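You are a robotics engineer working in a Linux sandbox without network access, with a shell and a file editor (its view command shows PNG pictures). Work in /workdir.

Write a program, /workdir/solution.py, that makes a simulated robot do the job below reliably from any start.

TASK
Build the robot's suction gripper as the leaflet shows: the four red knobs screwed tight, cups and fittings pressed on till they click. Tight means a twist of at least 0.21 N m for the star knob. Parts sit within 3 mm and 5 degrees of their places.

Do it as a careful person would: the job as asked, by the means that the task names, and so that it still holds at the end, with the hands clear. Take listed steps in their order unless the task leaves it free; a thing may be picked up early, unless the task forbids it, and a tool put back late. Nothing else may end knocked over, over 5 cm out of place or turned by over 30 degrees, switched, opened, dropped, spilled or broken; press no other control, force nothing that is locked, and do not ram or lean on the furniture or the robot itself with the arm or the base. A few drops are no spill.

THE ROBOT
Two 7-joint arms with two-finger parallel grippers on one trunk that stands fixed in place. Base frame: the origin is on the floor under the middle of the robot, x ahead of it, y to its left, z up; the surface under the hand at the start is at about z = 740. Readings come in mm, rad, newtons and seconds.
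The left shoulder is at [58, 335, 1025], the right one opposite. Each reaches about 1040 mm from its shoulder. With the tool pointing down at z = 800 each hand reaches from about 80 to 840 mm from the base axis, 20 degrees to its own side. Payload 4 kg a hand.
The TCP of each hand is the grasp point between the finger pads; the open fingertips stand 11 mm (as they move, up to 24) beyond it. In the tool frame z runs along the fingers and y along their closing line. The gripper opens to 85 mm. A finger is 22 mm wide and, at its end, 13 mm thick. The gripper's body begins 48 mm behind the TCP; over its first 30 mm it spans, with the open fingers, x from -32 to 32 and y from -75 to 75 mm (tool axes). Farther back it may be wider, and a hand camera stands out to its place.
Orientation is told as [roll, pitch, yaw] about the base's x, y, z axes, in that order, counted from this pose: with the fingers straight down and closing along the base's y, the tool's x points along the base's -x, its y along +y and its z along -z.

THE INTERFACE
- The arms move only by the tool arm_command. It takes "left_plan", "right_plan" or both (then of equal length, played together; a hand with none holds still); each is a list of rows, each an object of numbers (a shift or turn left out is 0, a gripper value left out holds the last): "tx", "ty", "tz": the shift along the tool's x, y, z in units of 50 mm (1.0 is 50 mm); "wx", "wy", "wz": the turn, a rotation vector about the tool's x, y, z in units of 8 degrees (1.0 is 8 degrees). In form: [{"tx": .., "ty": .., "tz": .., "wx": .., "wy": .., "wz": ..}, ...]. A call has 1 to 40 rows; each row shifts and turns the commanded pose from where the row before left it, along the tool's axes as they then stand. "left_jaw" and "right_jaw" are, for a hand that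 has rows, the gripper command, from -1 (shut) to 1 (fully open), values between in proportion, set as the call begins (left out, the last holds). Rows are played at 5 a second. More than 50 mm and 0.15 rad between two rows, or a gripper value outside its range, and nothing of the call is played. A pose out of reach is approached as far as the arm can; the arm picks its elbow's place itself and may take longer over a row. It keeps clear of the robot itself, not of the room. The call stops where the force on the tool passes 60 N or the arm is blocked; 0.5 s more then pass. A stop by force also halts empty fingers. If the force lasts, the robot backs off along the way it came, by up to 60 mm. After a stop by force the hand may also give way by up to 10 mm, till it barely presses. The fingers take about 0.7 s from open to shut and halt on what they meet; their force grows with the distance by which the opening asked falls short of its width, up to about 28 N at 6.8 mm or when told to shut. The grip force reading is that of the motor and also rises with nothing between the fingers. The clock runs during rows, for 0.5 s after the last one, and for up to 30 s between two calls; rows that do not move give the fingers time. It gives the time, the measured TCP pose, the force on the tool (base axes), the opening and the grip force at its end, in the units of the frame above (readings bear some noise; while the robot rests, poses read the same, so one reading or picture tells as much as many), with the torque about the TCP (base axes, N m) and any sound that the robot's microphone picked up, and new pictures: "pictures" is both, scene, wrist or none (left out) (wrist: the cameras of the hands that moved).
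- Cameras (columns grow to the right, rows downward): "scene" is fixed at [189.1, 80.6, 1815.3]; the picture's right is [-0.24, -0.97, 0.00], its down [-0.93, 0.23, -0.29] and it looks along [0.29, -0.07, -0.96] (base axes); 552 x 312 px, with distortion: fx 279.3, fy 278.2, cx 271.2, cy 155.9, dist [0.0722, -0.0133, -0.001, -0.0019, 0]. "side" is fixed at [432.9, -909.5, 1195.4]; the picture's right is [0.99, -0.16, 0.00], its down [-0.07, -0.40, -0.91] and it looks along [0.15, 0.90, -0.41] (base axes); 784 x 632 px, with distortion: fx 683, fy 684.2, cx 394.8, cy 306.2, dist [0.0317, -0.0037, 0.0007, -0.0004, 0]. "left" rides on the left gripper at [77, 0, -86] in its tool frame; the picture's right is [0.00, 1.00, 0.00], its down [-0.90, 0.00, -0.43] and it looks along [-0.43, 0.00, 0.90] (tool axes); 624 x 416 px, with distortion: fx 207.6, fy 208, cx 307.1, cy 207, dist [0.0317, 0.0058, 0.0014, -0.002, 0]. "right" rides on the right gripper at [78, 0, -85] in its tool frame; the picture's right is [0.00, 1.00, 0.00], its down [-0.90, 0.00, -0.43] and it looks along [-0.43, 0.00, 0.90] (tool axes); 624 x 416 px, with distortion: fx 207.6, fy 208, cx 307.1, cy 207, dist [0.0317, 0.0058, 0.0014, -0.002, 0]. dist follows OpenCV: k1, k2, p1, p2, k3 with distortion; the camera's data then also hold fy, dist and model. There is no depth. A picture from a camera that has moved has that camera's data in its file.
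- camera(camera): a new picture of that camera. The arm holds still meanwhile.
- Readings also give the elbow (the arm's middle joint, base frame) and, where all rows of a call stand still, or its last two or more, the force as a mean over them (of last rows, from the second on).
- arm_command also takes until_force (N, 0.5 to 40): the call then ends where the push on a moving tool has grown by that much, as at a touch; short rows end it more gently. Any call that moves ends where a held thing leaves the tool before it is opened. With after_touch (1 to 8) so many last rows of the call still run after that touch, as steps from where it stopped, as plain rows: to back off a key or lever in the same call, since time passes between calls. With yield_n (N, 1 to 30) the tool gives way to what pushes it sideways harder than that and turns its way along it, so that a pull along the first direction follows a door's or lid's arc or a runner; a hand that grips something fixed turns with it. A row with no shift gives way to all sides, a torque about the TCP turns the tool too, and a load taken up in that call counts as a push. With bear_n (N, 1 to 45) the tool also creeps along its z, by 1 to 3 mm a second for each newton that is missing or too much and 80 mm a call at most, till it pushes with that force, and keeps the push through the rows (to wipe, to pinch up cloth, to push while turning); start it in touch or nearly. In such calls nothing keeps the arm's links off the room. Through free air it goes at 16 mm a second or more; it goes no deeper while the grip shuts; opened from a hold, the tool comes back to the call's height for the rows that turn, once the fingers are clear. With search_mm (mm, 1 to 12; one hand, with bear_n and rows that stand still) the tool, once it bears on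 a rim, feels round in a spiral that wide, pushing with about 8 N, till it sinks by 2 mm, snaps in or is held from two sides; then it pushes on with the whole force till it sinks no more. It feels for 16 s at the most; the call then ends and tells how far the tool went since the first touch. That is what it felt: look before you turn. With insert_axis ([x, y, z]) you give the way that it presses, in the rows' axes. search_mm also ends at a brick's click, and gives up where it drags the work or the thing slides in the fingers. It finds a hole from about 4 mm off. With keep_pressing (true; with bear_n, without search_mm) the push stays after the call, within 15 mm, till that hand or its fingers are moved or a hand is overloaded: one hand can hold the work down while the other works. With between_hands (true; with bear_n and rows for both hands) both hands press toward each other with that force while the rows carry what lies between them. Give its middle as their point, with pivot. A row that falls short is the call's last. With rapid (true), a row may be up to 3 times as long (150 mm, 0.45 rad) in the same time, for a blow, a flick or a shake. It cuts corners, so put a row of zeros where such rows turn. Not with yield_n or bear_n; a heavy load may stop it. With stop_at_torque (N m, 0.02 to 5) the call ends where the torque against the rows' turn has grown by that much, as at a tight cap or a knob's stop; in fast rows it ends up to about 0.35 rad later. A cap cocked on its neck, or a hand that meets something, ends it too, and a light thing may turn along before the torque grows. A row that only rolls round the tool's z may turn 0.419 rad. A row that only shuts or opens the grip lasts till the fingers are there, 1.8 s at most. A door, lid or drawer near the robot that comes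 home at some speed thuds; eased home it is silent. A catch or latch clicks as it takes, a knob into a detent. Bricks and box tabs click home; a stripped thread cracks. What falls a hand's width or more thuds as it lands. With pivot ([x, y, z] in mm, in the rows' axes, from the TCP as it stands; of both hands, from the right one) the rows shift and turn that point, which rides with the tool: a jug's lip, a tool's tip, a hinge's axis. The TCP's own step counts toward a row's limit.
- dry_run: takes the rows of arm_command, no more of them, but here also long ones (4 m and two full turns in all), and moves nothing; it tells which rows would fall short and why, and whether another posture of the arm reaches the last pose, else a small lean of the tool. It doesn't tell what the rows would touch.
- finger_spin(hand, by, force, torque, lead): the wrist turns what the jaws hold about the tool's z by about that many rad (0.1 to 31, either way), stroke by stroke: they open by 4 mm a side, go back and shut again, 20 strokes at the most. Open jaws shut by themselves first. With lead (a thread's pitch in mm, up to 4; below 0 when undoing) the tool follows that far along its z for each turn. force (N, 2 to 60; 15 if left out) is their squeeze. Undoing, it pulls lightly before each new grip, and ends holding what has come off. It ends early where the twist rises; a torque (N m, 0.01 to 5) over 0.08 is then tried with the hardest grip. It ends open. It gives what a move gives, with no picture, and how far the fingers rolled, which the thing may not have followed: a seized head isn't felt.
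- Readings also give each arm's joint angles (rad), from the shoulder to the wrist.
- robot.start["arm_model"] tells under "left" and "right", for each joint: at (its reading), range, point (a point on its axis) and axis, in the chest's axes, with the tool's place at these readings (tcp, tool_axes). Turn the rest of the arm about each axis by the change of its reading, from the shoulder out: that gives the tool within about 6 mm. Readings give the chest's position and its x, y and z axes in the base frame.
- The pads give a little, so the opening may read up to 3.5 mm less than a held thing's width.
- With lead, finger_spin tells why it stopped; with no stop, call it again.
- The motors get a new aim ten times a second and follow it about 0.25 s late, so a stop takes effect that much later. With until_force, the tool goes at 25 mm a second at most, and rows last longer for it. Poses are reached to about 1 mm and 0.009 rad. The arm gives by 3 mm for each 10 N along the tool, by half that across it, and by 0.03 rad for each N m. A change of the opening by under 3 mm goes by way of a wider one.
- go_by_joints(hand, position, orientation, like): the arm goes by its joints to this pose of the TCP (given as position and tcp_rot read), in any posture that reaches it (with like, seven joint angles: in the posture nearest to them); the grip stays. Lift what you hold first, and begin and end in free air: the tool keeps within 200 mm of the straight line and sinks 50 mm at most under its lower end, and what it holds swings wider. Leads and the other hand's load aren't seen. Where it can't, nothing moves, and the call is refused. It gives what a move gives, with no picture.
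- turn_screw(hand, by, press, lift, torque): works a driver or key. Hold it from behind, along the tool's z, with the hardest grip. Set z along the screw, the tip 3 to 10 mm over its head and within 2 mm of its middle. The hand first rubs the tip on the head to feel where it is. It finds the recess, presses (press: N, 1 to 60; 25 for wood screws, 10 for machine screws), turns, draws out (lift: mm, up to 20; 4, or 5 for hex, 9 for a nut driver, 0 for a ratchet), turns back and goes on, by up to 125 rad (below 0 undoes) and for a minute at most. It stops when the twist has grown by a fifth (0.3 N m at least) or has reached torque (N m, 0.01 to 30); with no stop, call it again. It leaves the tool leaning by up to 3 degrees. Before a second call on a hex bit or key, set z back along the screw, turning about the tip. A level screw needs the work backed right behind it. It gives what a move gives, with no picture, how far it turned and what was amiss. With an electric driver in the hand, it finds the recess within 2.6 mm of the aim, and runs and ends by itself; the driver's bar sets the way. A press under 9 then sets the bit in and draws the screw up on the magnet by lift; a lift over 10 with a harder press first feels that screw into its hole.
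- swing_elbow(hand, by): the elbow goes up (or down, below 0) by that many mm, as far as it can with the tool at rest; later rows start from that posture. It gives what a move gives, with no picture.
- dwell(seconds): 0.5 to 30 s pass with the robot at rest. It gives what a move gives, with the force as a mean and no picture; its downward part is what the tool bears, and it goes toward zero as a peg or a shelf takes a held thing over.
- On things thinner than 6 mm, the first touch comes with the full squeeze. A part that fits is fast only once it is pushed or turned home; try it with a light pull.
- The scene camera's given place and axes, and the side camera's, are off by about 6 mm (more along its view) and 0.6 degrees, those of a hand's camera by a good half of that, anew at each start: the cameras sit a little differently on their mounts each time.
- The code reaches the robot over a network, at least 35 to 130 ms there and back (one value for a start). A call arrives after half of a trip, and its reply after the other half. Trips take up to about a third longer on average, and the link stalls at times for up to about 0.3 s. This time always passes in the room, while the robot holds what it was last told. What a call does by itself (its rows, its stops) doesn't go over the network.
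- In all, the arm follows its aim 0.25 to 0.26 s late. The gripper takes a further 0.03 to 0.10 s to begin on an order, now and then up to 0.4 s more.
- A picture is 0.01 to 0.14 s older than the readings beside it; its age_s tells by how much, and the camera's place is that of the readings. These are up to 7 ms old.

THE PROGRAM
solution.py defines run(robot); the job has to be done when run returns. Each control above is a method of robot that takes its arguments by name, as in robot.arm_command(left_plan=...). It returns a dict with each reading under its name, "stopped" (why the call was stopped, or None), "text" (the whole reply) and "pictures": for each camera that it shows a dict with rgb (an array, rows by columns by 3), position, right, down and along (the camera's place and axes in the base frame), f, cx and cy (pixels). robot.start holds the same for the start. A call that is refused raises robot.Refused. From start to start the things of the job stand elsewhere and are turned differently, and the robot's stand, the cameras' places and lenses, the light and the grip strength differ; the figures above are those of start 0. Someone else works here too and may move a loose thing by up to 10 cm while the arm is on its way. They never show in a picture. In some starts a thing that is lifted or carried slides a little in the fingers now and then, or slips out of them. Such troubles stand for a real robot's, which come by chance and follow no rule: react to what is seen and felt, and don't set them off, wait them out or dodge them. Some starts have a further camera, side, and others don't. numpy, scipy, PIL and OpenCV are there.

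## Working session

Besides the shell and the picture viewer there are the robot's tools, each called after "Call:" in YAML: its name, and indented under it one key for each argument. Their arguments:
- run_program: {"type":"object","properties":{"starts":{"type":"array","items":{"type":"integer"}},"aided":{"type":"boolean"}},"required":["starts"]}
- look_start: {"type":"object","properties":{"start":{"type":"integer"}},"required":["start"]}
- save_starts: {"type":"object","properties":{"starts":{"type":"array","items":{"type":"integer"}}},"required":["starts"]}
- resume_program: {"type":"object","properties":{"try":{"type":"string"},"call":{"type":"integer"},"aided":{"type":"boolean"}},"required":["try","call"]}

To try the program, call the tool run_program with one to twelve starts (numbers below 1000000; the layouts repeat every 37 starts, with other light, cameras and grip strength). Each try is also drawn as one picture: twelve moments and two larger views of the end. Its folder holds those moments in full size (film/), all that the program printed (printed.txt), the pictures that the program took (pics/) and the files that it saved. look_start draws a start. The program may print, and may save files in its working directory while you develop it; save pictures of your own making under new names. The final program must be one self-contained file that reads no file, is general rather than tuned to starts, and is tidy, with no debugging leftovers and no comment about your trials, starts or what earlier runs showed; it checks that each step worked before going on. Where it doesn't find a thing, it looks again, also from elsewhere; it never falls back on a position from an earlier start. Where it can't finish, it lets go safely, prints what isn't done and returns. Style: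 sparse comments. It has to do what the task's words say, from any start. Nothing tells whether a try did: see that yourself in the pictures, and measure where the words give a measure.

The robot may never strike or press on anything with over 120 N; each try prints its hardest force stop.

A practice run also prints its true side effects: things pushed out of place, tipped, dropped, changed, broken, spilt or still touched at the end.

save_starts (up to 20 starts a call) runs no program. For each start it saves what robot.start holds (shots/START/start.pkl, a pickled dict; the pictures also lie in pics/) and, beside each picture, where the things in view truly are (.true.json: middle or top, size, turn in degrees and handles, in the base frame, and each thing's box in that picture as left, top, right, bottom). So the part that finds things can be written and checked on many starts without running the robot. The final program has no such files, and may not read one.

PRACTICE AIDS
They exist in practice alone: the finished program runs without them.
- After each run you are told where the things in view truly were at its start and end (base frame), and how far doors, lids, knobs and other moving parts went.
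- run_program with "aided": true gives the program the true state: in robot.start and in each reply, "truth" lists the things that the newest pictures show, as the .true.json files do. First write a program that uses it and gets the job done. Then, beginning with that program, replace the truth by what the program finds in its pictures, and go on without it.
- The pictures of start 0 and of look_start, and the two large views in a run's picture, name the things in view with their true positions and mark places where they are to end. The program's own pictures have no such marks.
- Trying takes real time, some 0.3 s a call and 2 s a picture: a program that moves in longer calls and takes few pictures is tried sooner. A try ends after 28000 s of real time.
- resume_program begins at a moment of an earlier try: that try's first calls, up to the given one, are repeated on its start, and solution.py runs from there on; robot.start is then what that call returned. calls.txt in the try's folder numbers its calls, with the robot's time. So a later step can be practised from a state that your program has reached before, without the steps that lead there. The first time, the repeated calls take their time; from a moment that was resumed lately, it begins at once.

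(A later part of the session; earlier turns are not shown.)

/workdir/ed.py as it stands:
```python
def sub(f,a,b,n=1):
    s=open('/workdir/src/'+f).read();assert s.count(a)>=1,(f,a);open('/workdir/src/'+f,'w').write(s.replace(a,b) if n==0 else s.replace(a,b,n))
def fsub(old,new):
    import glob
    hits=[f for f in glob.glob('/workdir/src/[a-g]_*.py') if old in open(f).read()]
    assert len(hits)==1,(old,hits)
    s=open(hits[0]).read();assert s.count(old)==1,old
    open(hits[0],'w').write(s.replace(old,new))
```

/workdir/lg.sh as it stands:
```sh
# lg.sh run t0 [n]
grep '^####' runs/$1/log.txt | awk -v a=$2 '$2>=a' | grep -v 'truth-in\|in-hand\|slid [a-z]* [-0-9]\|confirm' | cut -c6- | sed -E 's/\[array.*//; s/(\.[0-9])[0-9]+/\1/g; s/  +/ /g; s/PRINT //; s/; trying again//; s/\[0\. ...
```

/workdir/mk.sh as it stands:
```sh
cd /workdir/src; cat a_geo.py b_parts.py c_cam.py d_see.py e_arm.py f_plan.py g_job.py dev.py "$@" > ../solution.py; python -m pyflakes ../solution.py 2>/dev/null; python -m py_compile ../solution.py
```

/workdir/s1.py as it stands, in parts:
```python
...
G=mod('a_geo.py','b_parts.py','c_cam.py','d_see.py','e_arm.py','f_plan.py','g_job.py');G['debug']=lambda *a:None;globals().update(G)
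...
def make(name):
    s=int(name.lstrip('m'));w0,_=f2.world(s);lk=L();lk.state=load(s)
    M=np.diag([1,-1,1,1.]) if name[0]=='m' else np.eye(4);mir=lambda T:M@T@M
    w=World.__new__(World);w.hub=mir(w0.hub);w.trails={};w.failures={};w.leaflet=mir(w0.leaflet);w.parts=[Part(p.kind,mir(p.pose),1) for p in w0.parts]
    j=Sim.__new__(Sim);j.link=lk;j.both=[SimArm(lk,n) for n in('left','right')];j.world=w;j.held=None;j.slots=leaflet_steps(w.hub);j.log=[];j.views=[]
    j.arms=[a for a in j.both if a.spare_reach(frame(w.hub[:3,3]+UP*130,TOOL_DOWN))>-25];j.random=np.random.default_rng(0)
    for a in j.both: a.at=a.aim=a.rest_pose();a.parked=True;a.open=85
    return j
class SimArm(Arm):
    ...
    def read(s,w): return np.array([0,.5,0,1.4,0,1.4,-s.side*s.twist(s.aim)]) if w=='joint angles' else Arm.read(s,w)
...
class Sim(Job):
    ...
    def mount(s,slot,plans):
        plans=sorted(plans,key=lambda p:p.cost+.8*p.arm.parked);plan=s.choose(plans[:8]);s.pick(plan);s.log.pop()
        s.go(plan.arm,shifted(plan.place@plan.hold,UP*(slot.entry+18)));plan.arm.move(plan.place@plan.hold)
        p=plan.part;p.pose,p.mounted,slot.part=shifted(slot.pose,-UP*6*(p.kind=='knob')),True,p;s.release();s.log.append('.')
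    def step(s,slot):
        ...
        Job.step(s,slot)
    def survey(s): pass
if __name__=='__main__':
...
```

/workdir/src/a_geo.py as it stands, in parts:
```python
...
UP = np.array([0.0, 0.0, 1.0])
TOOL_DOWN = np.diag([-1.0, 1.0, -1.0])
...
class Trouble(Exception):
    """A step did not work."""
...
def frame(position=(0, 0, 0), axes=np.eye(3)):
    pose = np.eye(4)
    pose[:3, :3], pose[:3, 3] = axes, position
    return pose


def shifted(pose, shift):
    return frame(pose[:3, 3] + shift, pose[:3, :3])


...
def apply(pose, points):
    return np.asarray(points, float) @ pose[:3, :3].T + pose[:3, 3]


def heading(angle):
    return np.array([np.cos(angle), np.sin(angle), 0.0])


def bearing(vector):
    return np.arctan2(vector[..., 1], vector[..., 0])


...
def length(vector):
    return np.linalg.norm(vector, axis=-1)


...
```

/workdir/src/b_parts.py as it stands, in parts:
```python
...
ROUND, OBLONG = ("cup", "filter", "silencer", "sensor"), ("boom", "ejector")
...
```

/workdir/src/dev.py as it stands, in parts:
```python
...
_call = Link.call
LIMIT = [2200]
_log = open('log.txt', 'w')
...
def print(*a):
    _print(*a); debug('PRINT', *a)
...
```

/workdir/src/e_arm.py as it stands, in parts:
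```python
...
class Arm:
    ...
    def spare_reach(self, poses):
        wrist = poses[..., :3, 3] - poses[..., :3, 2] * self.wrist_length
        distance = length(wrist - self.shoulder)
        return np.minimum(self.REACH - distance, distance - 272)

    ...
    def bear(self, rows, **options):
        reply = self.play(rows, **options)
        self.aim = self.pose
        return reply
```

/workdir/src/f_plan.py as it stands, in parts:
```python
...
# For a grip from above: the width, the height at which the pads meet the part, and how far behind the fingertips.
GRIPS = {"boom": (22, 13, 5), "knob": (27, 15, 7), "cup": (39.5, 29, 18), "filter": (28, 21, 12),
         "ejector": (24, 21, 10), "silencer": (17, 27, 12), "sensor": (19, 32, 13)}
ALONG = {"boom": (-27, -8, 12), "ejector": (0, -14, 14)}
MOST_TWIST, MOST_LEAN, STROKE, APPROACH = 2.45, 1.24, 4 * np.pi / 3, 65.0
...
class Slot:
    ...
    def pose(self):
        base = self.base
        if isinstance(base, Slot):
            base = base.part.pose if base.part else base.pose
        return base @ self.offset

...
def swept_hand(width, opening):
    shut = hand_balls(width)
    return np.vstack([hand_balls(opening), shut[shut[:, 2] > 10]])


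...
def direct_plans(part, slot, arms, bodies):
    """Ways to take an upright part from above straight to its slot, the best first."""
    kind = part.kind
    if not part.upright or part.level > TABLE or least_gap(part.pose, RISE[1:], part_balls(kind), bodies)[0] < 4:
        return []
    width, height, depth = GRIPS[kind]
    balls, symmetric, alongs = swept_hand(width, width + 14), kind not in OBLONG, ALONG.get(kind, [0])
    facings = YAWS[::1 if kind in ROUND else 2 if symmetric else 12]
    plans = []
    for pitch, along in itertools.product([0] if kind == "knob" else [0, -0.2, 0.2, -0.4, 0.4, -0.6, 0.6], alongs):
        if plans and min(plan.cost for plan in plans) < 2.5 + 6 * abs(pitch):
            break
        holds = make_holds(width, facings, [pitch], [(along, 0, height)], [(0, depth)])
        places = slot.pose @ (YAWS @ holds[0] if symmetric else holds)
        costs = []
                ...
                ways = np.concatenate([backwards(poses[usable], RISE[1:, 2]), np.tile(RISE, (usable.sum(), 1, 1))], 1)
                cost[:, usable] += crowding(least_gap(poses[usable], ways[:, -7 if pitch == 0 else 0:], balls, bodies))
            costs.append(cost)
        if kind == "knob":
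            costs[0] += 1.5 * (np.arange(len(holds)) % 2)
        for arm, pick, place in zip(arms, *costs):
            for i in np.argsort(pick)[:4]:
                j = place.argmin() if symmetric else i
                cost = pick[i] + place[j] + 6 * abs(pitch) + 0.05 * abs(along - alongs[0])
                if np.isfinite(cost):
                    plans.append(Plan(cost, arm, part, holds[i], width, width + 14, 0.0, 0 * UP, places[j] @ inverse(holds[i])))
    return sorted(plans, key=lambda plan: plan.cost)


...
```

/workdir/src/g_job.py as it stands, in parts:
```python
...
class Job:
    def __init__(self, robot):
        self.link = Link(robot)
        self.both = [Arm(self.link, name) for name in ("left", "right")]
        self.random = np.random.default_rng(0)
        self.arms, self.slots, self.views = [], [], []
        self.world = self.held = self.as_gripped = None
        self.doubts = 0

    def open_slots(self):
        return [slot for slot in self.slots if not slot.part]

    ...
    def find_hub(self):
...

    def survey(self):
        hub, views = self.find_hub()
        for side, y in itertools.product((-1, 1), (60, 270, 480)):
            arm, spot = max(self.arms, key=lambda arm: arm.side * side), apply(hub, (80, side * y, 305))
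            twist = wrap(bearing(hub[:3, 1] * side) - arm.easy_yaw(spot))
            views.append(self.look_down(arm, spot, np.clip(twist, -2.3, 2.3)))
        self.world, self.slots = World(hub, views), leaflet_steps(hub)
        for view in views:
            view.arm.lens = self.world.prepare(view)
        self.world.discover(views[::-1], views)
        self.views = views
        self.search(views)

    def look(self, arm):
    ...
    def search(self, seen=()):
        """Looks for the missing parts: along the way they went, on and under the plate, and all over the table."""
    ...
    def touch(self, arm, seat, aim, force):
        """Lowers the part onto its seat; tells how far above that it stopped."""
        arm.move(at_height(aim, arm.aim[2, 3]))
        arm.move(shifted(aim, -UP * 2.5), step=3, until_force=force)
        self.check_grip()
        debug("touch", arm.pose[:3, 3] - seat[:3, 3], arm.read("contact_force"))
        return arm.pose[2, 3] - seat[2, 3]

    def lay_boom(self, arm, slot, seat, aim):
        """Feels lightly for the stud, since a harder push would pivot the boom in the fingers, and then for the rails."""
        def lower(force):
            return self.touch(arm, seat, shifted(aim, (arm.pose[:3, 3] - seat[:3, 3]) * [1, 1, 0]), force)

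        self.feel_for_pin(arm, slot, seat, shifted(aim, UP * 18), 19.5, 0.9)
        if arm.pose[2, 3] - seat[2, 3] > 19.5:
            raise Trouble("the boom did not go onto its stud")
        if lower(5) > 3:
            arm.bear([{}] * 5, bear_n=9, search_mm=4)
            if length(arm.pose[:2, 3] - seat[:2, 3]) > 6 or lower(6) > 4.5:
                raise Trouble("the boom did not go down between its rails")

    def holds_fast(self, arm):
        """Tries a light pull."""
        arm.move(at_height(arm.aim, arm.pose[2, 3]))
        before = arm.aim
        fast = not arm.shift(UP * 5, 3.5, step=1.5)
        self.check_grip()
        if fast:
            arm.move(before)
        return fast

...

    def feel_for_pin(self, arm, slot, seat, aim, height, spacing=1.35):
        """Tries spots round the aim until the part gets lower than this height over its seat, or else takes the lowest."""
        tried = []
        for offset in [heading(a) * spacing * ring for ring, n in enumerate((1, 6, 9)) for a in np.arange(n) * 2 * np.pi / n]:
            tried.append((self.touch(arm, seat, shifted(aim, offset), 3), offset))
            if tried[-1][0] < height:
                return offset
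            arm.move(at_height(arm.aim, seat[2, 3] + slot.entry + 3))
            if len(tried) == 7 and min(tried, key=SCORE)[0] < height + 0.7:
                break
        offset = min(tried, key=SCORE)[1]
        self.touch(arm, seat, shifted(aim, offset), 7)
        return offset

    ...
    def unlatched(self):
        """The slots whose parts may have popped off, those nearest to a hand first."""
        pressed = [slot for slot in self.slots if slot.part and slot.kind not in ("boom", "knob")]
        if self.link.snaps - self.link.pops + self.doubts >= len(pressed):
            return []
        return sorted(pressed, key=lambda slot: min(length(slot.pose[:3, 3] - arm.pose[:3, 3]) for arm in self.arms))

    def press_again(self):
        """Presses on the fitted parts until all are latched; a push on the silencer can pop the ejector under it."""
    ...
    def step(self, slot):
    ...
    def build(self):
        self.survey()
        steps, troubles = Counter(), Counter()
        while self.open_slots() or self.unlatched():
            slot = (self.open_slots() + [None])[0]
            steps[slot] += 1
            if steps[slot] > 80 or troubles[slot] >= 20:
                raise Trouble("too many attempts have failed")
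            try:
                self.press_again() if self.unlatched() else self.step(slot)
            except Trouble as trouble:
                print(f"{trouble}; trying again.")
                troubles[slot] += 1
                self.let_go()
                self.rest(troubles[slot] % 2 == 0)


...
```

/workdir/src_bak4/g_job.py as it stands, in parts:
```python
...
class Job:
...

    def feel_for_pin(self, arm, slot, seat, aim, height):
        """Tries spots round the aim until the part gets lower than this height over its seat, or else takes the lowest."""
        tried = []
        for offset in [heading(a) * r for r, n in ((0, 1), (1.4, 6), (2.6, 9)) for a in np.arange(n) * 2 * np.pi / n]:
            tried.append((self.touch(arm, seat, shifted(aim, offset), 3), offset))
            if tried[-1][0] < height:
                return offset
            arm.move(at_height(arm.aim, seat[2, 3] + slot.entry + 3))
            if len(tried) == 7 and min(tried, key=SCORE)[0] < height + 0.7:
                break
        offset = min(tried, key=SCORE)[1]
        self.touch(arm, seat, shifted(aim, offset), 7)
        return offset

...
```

```bash
cd /workdir; python - <<'E'
from ed import fsub,sub
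fsub('"boom": (22, 13, 5), "knob"','"boom": (22, 13.4, 4.6), "knob"')
fsub('''ALONG = {"boom": (-27, -8, 12), "ejector": (0, -14, 14)}''','''# Where along a part it may be gripped, and at what cost: held far from its hole, a boom pivots when it meets the stud.
ALONG = {"boom": {-27: 0, -40: 0.3, 12: 6}, "ejector": {0: 0, -14: 0.6, 14: 0.6}}''')
fsub('ALONG.get(kind, [0])','ALONG.get(kind, {0: 0})')
fsub('0.05 * abs(along - alongs[0])','alongs[along]')
s=open('src/g_job.py').read()
a=s.index('    def lay_boom(');b=s.index('    def holds_fast(')
s=s[:a]+'''    def lay_boom(self, arm, slot, seat, aim):
        if self.touch(arm, seat, aim, 5) > 3:
            arm.bear([{}] * 5, bear_n=9, search_mm=4)
            drift = (arm.pose[:3, 3] - seat[:3, 3]) * [1, 1, 0]
            if length(drift) > 6 or self.touch(arm, seat, shifted(aim, drift), 6) > 4.5:
                raise Trouble("the boom did not go onto its stud")

'''+s[b:]
open('src/g_job.py','w').write(s)
fsub('aim, height, spacing=1.35):','aim, height):')
fsub('[heading(a) * spacing * ring for ring, n in enumerate((1, 6, 9)) for a in','[heading(a) * r for r, n in ((0, 1), (1.4, 6), (2.6, 9)) for a in')
fsub('''    def survey(self):
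        hub, views = self.find_hub()
''','''    def survey(self):
        if not self.world:
            self.map_table()
        self.search(self.views)
        self.surveyed = True

    def map_table(self):
        hub, views = self.find_hub()
''')
fsub('''        self.views = views
        self.search(views)
''','''        self.views = views
''')
fsub('''        self.doubts = 0
''','''        self.surveyed, self.doubts = False, 0
''')
fsub('''        self.survey()
        steps, troubles = Counter(), Counter()
        while self.open_slots() or self.unlatched():''','''        steps, troubles = Counter(), Counter()
        while not self.surveyed or self.open_slots() or self.unlatched():''')
fsub('''                self.press_again() if self.unlatched() else self.step(slot)
''','''                if not self.surveyed:
                    self.survey()
                elif self.unlatched():
                    self.press_again()
                else:
                    self.step(slot)
''')
s=open('s1.py').read()
s=s.replace("    def survey(s): pass","    surveyed=True;doubts=0\n    def unlatched(s): return []").replace("s.log.append('.')","s.log.append('L' if p.kind=='boom' and abs(apply(plan.hold,(0,0,20))[0]-12)<12 else '.')")
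open('s1.py','w').write(s)
E
sh mk.sh; (timeout 570 python s1.py 0 1 2 3 4 5 6 7 8 9 10 11 12 13 14 15 16 17 18 > s1a.txt 2>&1 & timeout 570 python s1.py 19 20 21 22 23 24 25 26 27 28 29 30 31 32 33 34 35 36 > s1b.txt 2>&1; wait); cat s1a.txt s1b.txt | cut -c1-190
```

```text
0 ok 9s kno:l eje:r ................
1 ok 17s kno:l cup:l kno:l sil:l sen:l/30 L ...............
2 ok 22s eje:r kno:r kno:r kno:r/30 RAKE(knob 7.5) boo:r kno:r L L ..............
3 ok 11s kno:l sen:r kno:l ................
4 ok 62s boo:r/20 sen:r boo:l kno:l/40 RAKE(knob 4.2) boo:r RAKE(knob 2.8) boo:l kno:r kno:r .L ..............
5 ok 11s kno:l kno:l kno:l/30 cup:r/50 ................
6 ok 7s cup:r/50 ................
7 ok 9s cup:r kno:l ...L ............
8 ok 10s cup:r kno:l/50 ................
9 ok 10s kno:r kno:l/20 kno:r/20 ................
10 ok 11s cup:l kno:l sil:r/30 kno:l/30 ...L ............
11 ok 17s kno:l/40 RAKE(cup 6.1) boo:l ................
12 ok 5s boo:l ................
13 ok 13s boo:r/50 cup:r/20 cup:r L L ..............
14 ok 16s fil:l cup:l cup:r/30 sil:l ................
15 ok 16s kno:l kno:l cup:r L L .L ............
16 ok 46s kno:r/20 boo:l/20 kno:r fil:r/20 RAKE(cup 7.3) boo:r cup:r ..L .............
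19 ok 21s sen:r boo:l/40 kno:l .L L L ............
20 ok 9s sil:r ..L .............
21 ok 69s kno:r/20 boo:r/30 kno:l RAKE(cup 5.5) boo:l eje:l cup:r cup:r/70 ................
22 ok 20s kno:l boo:l cup:r/60 RAKE(knob 4.6) boo:l kno:r ................
23 ok 8s cup:l/40 cup:r/50 ................
24 ok 5s L .L .............
25 ok 16s kno:l/20 kno:l cup:r cup:r/40 RAKE(knob 2.0) boo:l kno:r .L ..............
26 ok 9s fil:r kno:l cup:l/50 ................
27 ok 8s eje:l cup:l ................
28 ok 10s kno:l/20 cup:r kno:r ..L .............
29 ok 23s boo:l sen:l/60 ................
30 ok 7s kno:l/30 ..L L ............
31 ok 7s eje:r ................
32 ok 15s eje:l cup:r kno:l kno:r .L ..............
33 ok 12s boo:r/50 kno:r/20 L L .L ............
34 ok 8s sil:l ................
```

```bash
cd /workdir; tail -2 s1a.txt s1b.txt | cut -c1-200; python - <<'E'
from ed import fsub
fsub('{-27: 0, -40: 0.3, 12: 6}','{-27: 0, -40: 0.3, -16: 1}')
E
(timeout 400 python s1.py 1 2 7 10 13 15 19 20 24 4 17 > s1a.txt 2>&1 & timeout 400 python s1.py 25 28 30 32 33 16 18 36 35 > s1b.txt 2>&1; wait); cat s1a.txt s1b.txt | cut -c1-250
```

```text
1 ok 10s kno:l cup:l kno:l sil:l sen:l/30 ................
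2 ok 20s boo:r eje:r kno:r kno:r kno:r/30 RAKE(knob 6.5) boo:r kno:r ................
7 ok 9s boo:l cup:r kno:l ................
10 ok 10s boo:l/30 cup:l kno:l sil:r/30 kno:l/30 ................
13 ok 12s boo:l/30 boo:r/50 cup:r/20 cup:r ................
15 ok 19s boo:l boo:l/20 boo:l kno:l kno:l cup:r ................
19 ok 12s boo:l/20 sen:r boo:l/40 kno:l ................
20 ok 6s boo:l sil:r ................
24 ok 8s boo:l boo:r ................
4 ok 59s boo:r/20 sen:r boo:l boo:l kno:l/40 boo:l RAKE(knob 4.2) boo:r RAKE(knob 2.8) boo:l kno:r kno:r ................
25 ok 15s kno:l/20 kno:l cup:r cup:r/40 RAKE(knob 2.0) boo:l kno:r ................
28 ok 7s kno:l/20 cup:r kno:r ................
30 ok 8s boo:l/20 boo:l kno:l/30 ................
32 FAIL  161s boo:l eje:l cup:r kno:l kno:r boo:l boo:l boo:l boo:l boo:l boo:l boo:l boo:l .boo:l boo:l boo:l boo:l boo:l boo:l boo:l boo:l boo:l boo:l boo:l boo:l boo:l boo:l boo:l boo:l boo:l boo:l boo:l boo:l boo:l boo:l boo:l boo:l boo:l boo:l
33 ok 13s boo:r/30 boo:r/50 boo:r kno:r/20 boo:r ................
16 ok 37s kno:r/20 boo:l/20 kno:r fil:r/20 RAKE(cup 7.3) boo:r cup:r ................
18 ok 8s kno:l/20 eje:r boo:r cup:l/30 ................
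36 ok 10s kno:l cup:r cup:l/50 ................tail: option used in invalid context -- 2
```

```bash
cd /workdir; cat > s9.py <<'E'
from s1 import *
import s1
name=sys.argv[1];j=make(name);t0=time.time();w=j.world
G['print']=lambda m:print('   !',m)
def dbg(*a):
    if a[0]=='step':
        print('%.0f'%(time.time()-t0),*a[1:],' '.join(j.log[-3:]),flush=True);j.log.clear()
        if time.time()-t0>float(sys.argv[2]): sys.exit()
G['debug']=dbg
print(w.hub[:3,3],np.degrees(bearing(w.hub[:3,0])))
j.build()
E
(python s9.py 17 100 > a17.txt 2>&1 & python s9.py 35 100 > a35.txt 2>&1; wait); head -30 a17.txt; head -30 a35.txt; python s9.py 32 25 | head -24
```

```text
[610.  50. 740.] 0.0
1 boom knob [206.  79.  10.] blocked 4 
2 boom knob [172.   8.  10.] blocked 3 kno:l/20
4 boom cup [-79. -60.  15.] blocked 2 kno:l/20
8 boom cup [72. 43. 15.] blocked 1 cup:r/60
   ! the cup cannot be got at; trying again.
95 boom cup [72. 43. 15.] blocked 1 
   ! the cup cannot be got at; trying again.
174 boom cup [72. 43. 15.] blocked 1 
[ 560. -150.  740.] 0.0
1 boom cup [ 112. -138.   15.] blocked 4 
6 boom boom [-83. 132.   9.] blocked 3 cup:r
9 boom filter [95. 92. 21.] blocked 2 boo:r
11 boom silencer [ 69. -39.  19.] blocked 1 fil:l/20
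   ! the silencer cannot be got at; trying again.
111 boom silencer [ 69. -39.  19.] blocked 1 
[610. -50. 740.] 0.0
1 boom boom [-25. 298.   9.] blocked 5 
10 boom ejector [ -95. -140.   20.] blocked 5 boo:l
11 boom cup [  89. -138.   15.] blocked 4 eje:l
14 boom knob [-135.   84.   10.] blocked 3 cup:r
17 boom knob [-121.    5.   10.] blocked 2 kno:l
18 boom boom [ 15. 325.   9.] blocked 1 kno:r
23 boom boom [127. 384.   9.] blocked 1 boo:l
31 boom boom [115. 400.   9.] blocked 1 boo:l
```

```bash
cd /workdir; python - <<'E'
from ed import fsub
fsub('for height in (4, 11.5, 13.7)]','for height in (4, 11.5, 16)]')
E
(python s9.py 17 60 > a17.txt 2>&1 & python s9.py 35 60 > a35.txt 2>&1; wait); head -12 a17.txt; head -12 a35.txt; ls runs | grep 'start\(17\|54\|91\|128\|165\|35\|72\|109\|146\|183\)$' | tr '\n' ' '; sh lg.sh 029_start165 100 30 | grep -A8 'cup \[7'
```

```text
[610.  50. 740.] 0.0
1 boom knob [206.  79.  10.] blocked 4 
2 boom knob [172.   8.  10.] blocked 3 kno:l/20
3 boom cup [-79. -60.  15.] blocked 2 kno:l/20
7 boom cup [72. 43. 15.] blocked 1 cup:r/60
19 boom cup [125.  36.  15.] blocked 1 RAKE(cup 4.3) boo:l
22 boom boom [126. 276.   9.] blocked 0 cup:l
23 boom boom [-10. 400.   9.] blocked 0 .
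23 boom boom [-128.  273.    9.] blocked 0 .
23 boom boom [141. 410.   9.] blocked 0 .
24 knob knob [-24. 168.  10.] blocked 0 .
24 knob knob [  90. -225.   10.] blocked 0 .
[ 560. -150.  740.] 0.0
1 boom cup [ 112. -138.   15.] blocked 4 
6 boom boom [-83. 132.   9.] blocked 3 cup:r
8 boom filter [95. 92. 21.] blocked 2 boo:r
11 boom silencer [ 69. -39.  19.] blocked 1 fil:l/20
16 boom boom [-32. 277.   9.] blocked 0 RAKE(silencer 3.2) boo:r
17 boom boom [  15. -400.    9.] blocked 0 .
17 boom boom [-82. 461.   9.] blocked 0 .
18 boom boom [103. 417.   9.] blocked 0 .
18 knob knob [ 45. 203.  10.] blocked 0 .
18 knob knob [-138. -128.   10.] blocked 0 .
19 knob knob [-48. 357.  10.] blocked 0 .
019_start17 019_start35 020_start35 021_start72 023_start109 024_start109 029_start165 136 found cup [72.2 41.3 15.] 0.0
144 found cup [-78.9 -61.2 15.] 0.2
160 settle cup 907.2 889.5 925.2 [0. 0. 1.] [-0.0 -0.1 0.9] 
160 > knob [206.6 79.8 10.] blocked 4
166 pick knob left cost 1.1 lean 20 
189 > knob [171.9 7.9 10.] blocked 3
193 pick knob left cost 1.1 lean 20 
215 > cup [-78.9 -61.2 15.] blocked 2
235 pick cup right cost 5.9 lean 60 [-50. 0. 0.]
262 > cup [71.4 43.3 15.] blocked 1
298 pick boom left cost 3.9 lean 0 
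357 settle cup 1560.9 1560.9 1570.0 [0. 0.8 0.5] [0.0 0.8 0.5] 
357 > cup [123. 32.2 15.2] blocked 1
364 pick cup left cost 3.6 lean 10 
398 settle cup 4139.2 3194.2 4153.9 [0. 0. 1.] [0.0 -0.0 1.] 
398 > boom [125.8 276.6 9.4] blocked 0
402 pick boom left cost 1.0 lean 0 
423 touch [0.4 1. -0.2] [-1.4 -0.1 3.5]
```

```bash
cd /workdir; python - <<'E'
from ed import fsub
fsub('{-27: 0, -40: 0.3, -16: 1}','{-27: 0, -40: 0.3, -16: 1, 12: 6}')
fsub('''    balls, symmetric, alongs = swept_hand(width, width + 14), kind not in OBLONG, ALONG.get(kind, {0: 0})
''','''    balls, symmetric = swept_hand(width, width + 14), kind not in OBLONG
    alongs = {along: cost for along, cost in ALONG.get(kind, {0: 0}).items() if cost < 2 + 3 * part.moves}
''')
fsub('''    cost -= 2 * np.minimum(np.max([other.spare_reach(above) for other in arms], 0), 40)
''','''    able = [other for other in arms if slot and other.spare_reach(frame(slot.pose[:3, 3] + UP * 30, TOOL_DOWN)) > 0] or arms
    cost -= 2 * np.minimum(np.max([other.spare_reach(above) for other in able], 0), 40)
''')
E
(timeout 570 python s1.py 32 0 1 2 3 4 5 6 7 8 9 10 11 12 13 14 15 16 17 18 > s1a.txt 2>&1 & timeout 570 python s1.py 19 20 21 22 23 24 25 26 27 28 29 30 31 33 34 35 36 > s1b.txt 2>&1; wait); cat s1a.txt s1b.txt | sed 's/\.\.\.\.\.\.\.\.\.\.\.\.$//' | cut -c1-150
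```

```text
32 ok 66s boo:l eje:l cup:r kno:l kno:r boo:l boo:l boo:l boo:l ....
0 ok 12s kno:l eje:r ....
1 ok 21s kno:l cup:l kno:l sil:l sen:l/30 ....
2 ok 28s boo:r eje:r kno:r kno:r kno:r/30 RAKE(knob 2.9) boo:r kno:r ....
3 ok 24s kno:l sen:r kno:l ....
4 ok 135s boo:r/20 sen:r boo:l boo:l kno:l/40 boo:l RAKE(knob 4.2) boo:r RAKE(knob 2.7) boo:l kno:r kno:l ....
5 ok 20s kno:l kno:l kno:l/30 cup:r/50 ....
6 ok 12s cup:r/50 ....
7 ok 19s boo:l cup:r kno:l ....
8 ok 19s cup:r kno:l/50 ....
9 ok 18s kno:r kno:l/20 kno:r/20 ....
10 ok 23s boo:l/30 cup:l kno:l sil:r/30 kno:l/30 ....
11 ok 36s kno:l/40 RAKE(cup 6.1) boo:l ....
12 ok 10s boo:l ....
13 ok 28s boo:l/30 boo:r/50 cup:r/20 cup:r ....
14 ok 30s fil:l cup:l cup:r/30 sil:l ....
15 ok 42s boo:l boo:l/20 boo:l kno:l kno:l cup:r ....
19 ok 20s boo:l/20 sen:r boo:l/40 kno:l ....
20 ok 14s boo:l sil:r ....
```

```bash
cd /workdir; ps aux --sort=-%cpu | head -5 | cut -c1-150; (python s9.py 21 100 > a17.txt 2>&1 & python s9.py 16 100 > a35.txt 2>&1; wait); head -12 a17.txt; head -12 a35.txt; python s9.py 32 70 | head -12
```

```text
USER       PID %CPU %MEM    VSZ   RSS TTY      STAT START   TIME COMMAND
agent     7232  9.0  0.1   7112  4224 ?        R    23:55   0:00 ps aux --sort=-%cpu
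root         1  0.6  0.2  62512 11780 ?        S<Ll 16:21   2:46 /process_api --firecracker-init --addr 0.0.0.0:2024 --max-ws-buffer-size 32768 --bloc
root      6736  0.3  0.0      0     0 ?        I    22:57   0:12 [kdamond.0]
[610.   0. 740.] 0.0
2 boom knob [170. -67.  10.] blocked 5 
4 boom boom [165.  77.   9.] blocked 4 kno:r/20
7 boom knob [ 96. 108.  10.] blocked 3 boo:r/30
9 boom cup [93.  8. 15.] blocked 2 kno:l
   ! the cup cannot be got at; trying again.
87 boom cup [-73. -56.  15.] blocked 2 
128 boom cup [-73. -56.  15.] blocked 2 eje:l
[ 610. -100.  740.] 0.0
2 boom knob [188.   3.  10.] blocked 4 
5 boom boom [146.  83.   9.] blocked 3 kno:r/20
7 boom knob [ 121. -108.   10.] blocked 2 boo:l/20
9 boom cup [85.  5. 15.] blocked 1 kno:r
43 boom cup [85.  5. 15.] blocked 1 fil:r/20
61 boom cup [125.  67.  15.] blocked 1 RAKE(cup 7.3) boo:r
65 boom boom [-110.  250.    9.] blocked 0 cup:r
66 boom boom [  90. -450.    9.] blocked 0 .
67 boom boom [ 67. 354.   9.] blocked 0 .
68 boom boom [-33. 385.   9.] blocked 0 .
69 knob knob [  90. -225.   10.] blocked 0 .
[610. -50. 740.] 0.0
2 boom boom [-25. 298.   9.] blocked 5 
18 boom ejector [ -95. -140.   20.] blocked 5 boo:l
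20 boom cup [  89. -138.   15.] blocked 4 eje:l
25 boom knob [-135.   84.   10.] blocked 3 cup:r
28 boom knob [-121.    5.   10.] blocked 2 kno:l
31 boom boom [-10. 275.   9.] blocked 1 kno:r
41 boom boom [127. 384.   9.] blocked 1 boo:l
50 boom boom [-138.  351.    9.] blocked 2 boo:l
53 boom boom [165. 400.   9.] blocked 1 boo:l
55 boom boom [ 55. 188.   9.] blocked 0 boo:l
56 boom boom [-110.  325.    9.] blocked 0 .Traceback (most recent call last):
  File "/workdir/s9.py", line 11, in <module>
    j.build()
    ~~~~~~~^^
  File "g_job.py", line 583, in build
  File "/workdir/s1.py", line 43, in step
    Job.step(s,slot)
    ~~~~~~~~^^^^^^^^
  File "g_job.py", line 563, in step
  File "/workdir/s9.py", line 7, in dbg
    print('%.0f'%(time.time()-t0),*a[1:],' '.join(j.log[-3:]),flush=True);j.log.clear()
    ~~~~~^^^^^^^^^^^^^^^^^^^^^^^^^^^^^^^^^^^^^^^^^^^^^^^^^^^^^^^^^^^^^^^^
BrokenPipeError: [Errno 32] Broken pipe
Exception ignored on flushing sys.stdout:
BrokenPipeError: [Errno 32] Broken pipe
```

```bash
cd /workdir; python - <<'E'
from ed import fsub
fsub('for height in (4, 11.5, 16)]','for height in (4, 11.5, 13.7, 16)]')
fsub('''self.mounted, self.examined, self.failures, self.moves = False, True, 0, 0
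''','''self.mounted, self.examined, self.failures, self.moves = False, True, 0, 0
        self.meant_for = None
''')
fsub('''key=lambda part: length(part.middle - slot.pose[:3, 3]) + 200 * part.failures)''',
'''key=lambda part: length(part.middle - slot.pose[:3, 3]) + 200 * part.failures
                           + 1000 * (part.meant_for not in (None, slot)))''')
fsub('''        part.sureness, part.examined = 0, certain
''','''        part.sureness, part.examined, part.meant_for = 0, certain, slot
''')
E
(timeout 400 python s1.py 32 21 17 18 22 23 24 25 > s1a.txt 2>&1 & timeout 400 python s1.py 35 26 27 28 29 30 31 33 34 36 15 4 > s1b.txt 2>&1; wait); cat s1a.txt s1b.txt | sed 's/\.\.\.\.\.\.\.\.\.\.\.\.$//' | cut -c1-150
```

```text
32 ok 47s boo:l eje:l cup:r kno:l kno:r boo:l boo:l boo:l boo:l ....
21 ok 67s kno:r/20 boo:r/30 kno:l RAKE(cup 5.5) boo:l eje:l cup:r cup:r/70 ....
17 ok 23s kno:l/20 kno:l/20 cup:r/60 RAKE(cup 4.3) boo:l cup:l ....
18 ok 10s kno:l/20 eje:r boo:r cup:l/30 ....
22 ok 23s kno:l boo:l cup:r/60 RAKE(knob 4.6) boo:l kno:r ....
23 ok 12s cup:l/40 cup:r/50 ....
24 ok 12s boo:l boo:r ....
25 ok 27s kno:l/20 kno:l cup:r cup:r/40 RAKE(knob 2.0) boo:l kno:r ....
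35 ok 22s cup:r boo:r fil:l/20 RAKE(silencer 3.2) boo:r ....
26 ok 14s fil:r kno:l cup:l/50 ....
27 ok 11s eje:l cup:l ....
28 ok 13s kno:l/20 cup:r kno:r ....
29 ok 30s boo:l sen:l/60 ....
30 ok 10s boo:l/20 boo:l kno:l/30 ....
31 ok 7s eje:r ....
33 ok 14s boo:r/30 boo:r/50 boo:r kno:r/20 ....
34 ok 5s sil:l ....
36 ok 12s kno:l cup:r cup:l/50 ....
15 ok 26s boo:l boo:l/20 boo:l kno:l kno:l cup:r ....
4 ok 105s boo:r/20 sen:r boo:l boo:l kno:l/40 boo:l RAKE(knob 4.2) boo:r RAKE(knob 2.7) boo:l kno:r kno:l ....
```

```bash
cd /workdir; sed -i 's/^LIMIT = \[2200\]/LIMIT = [2600]/' src/dev.py; sh mk.sh
```

```text
(no output)
```

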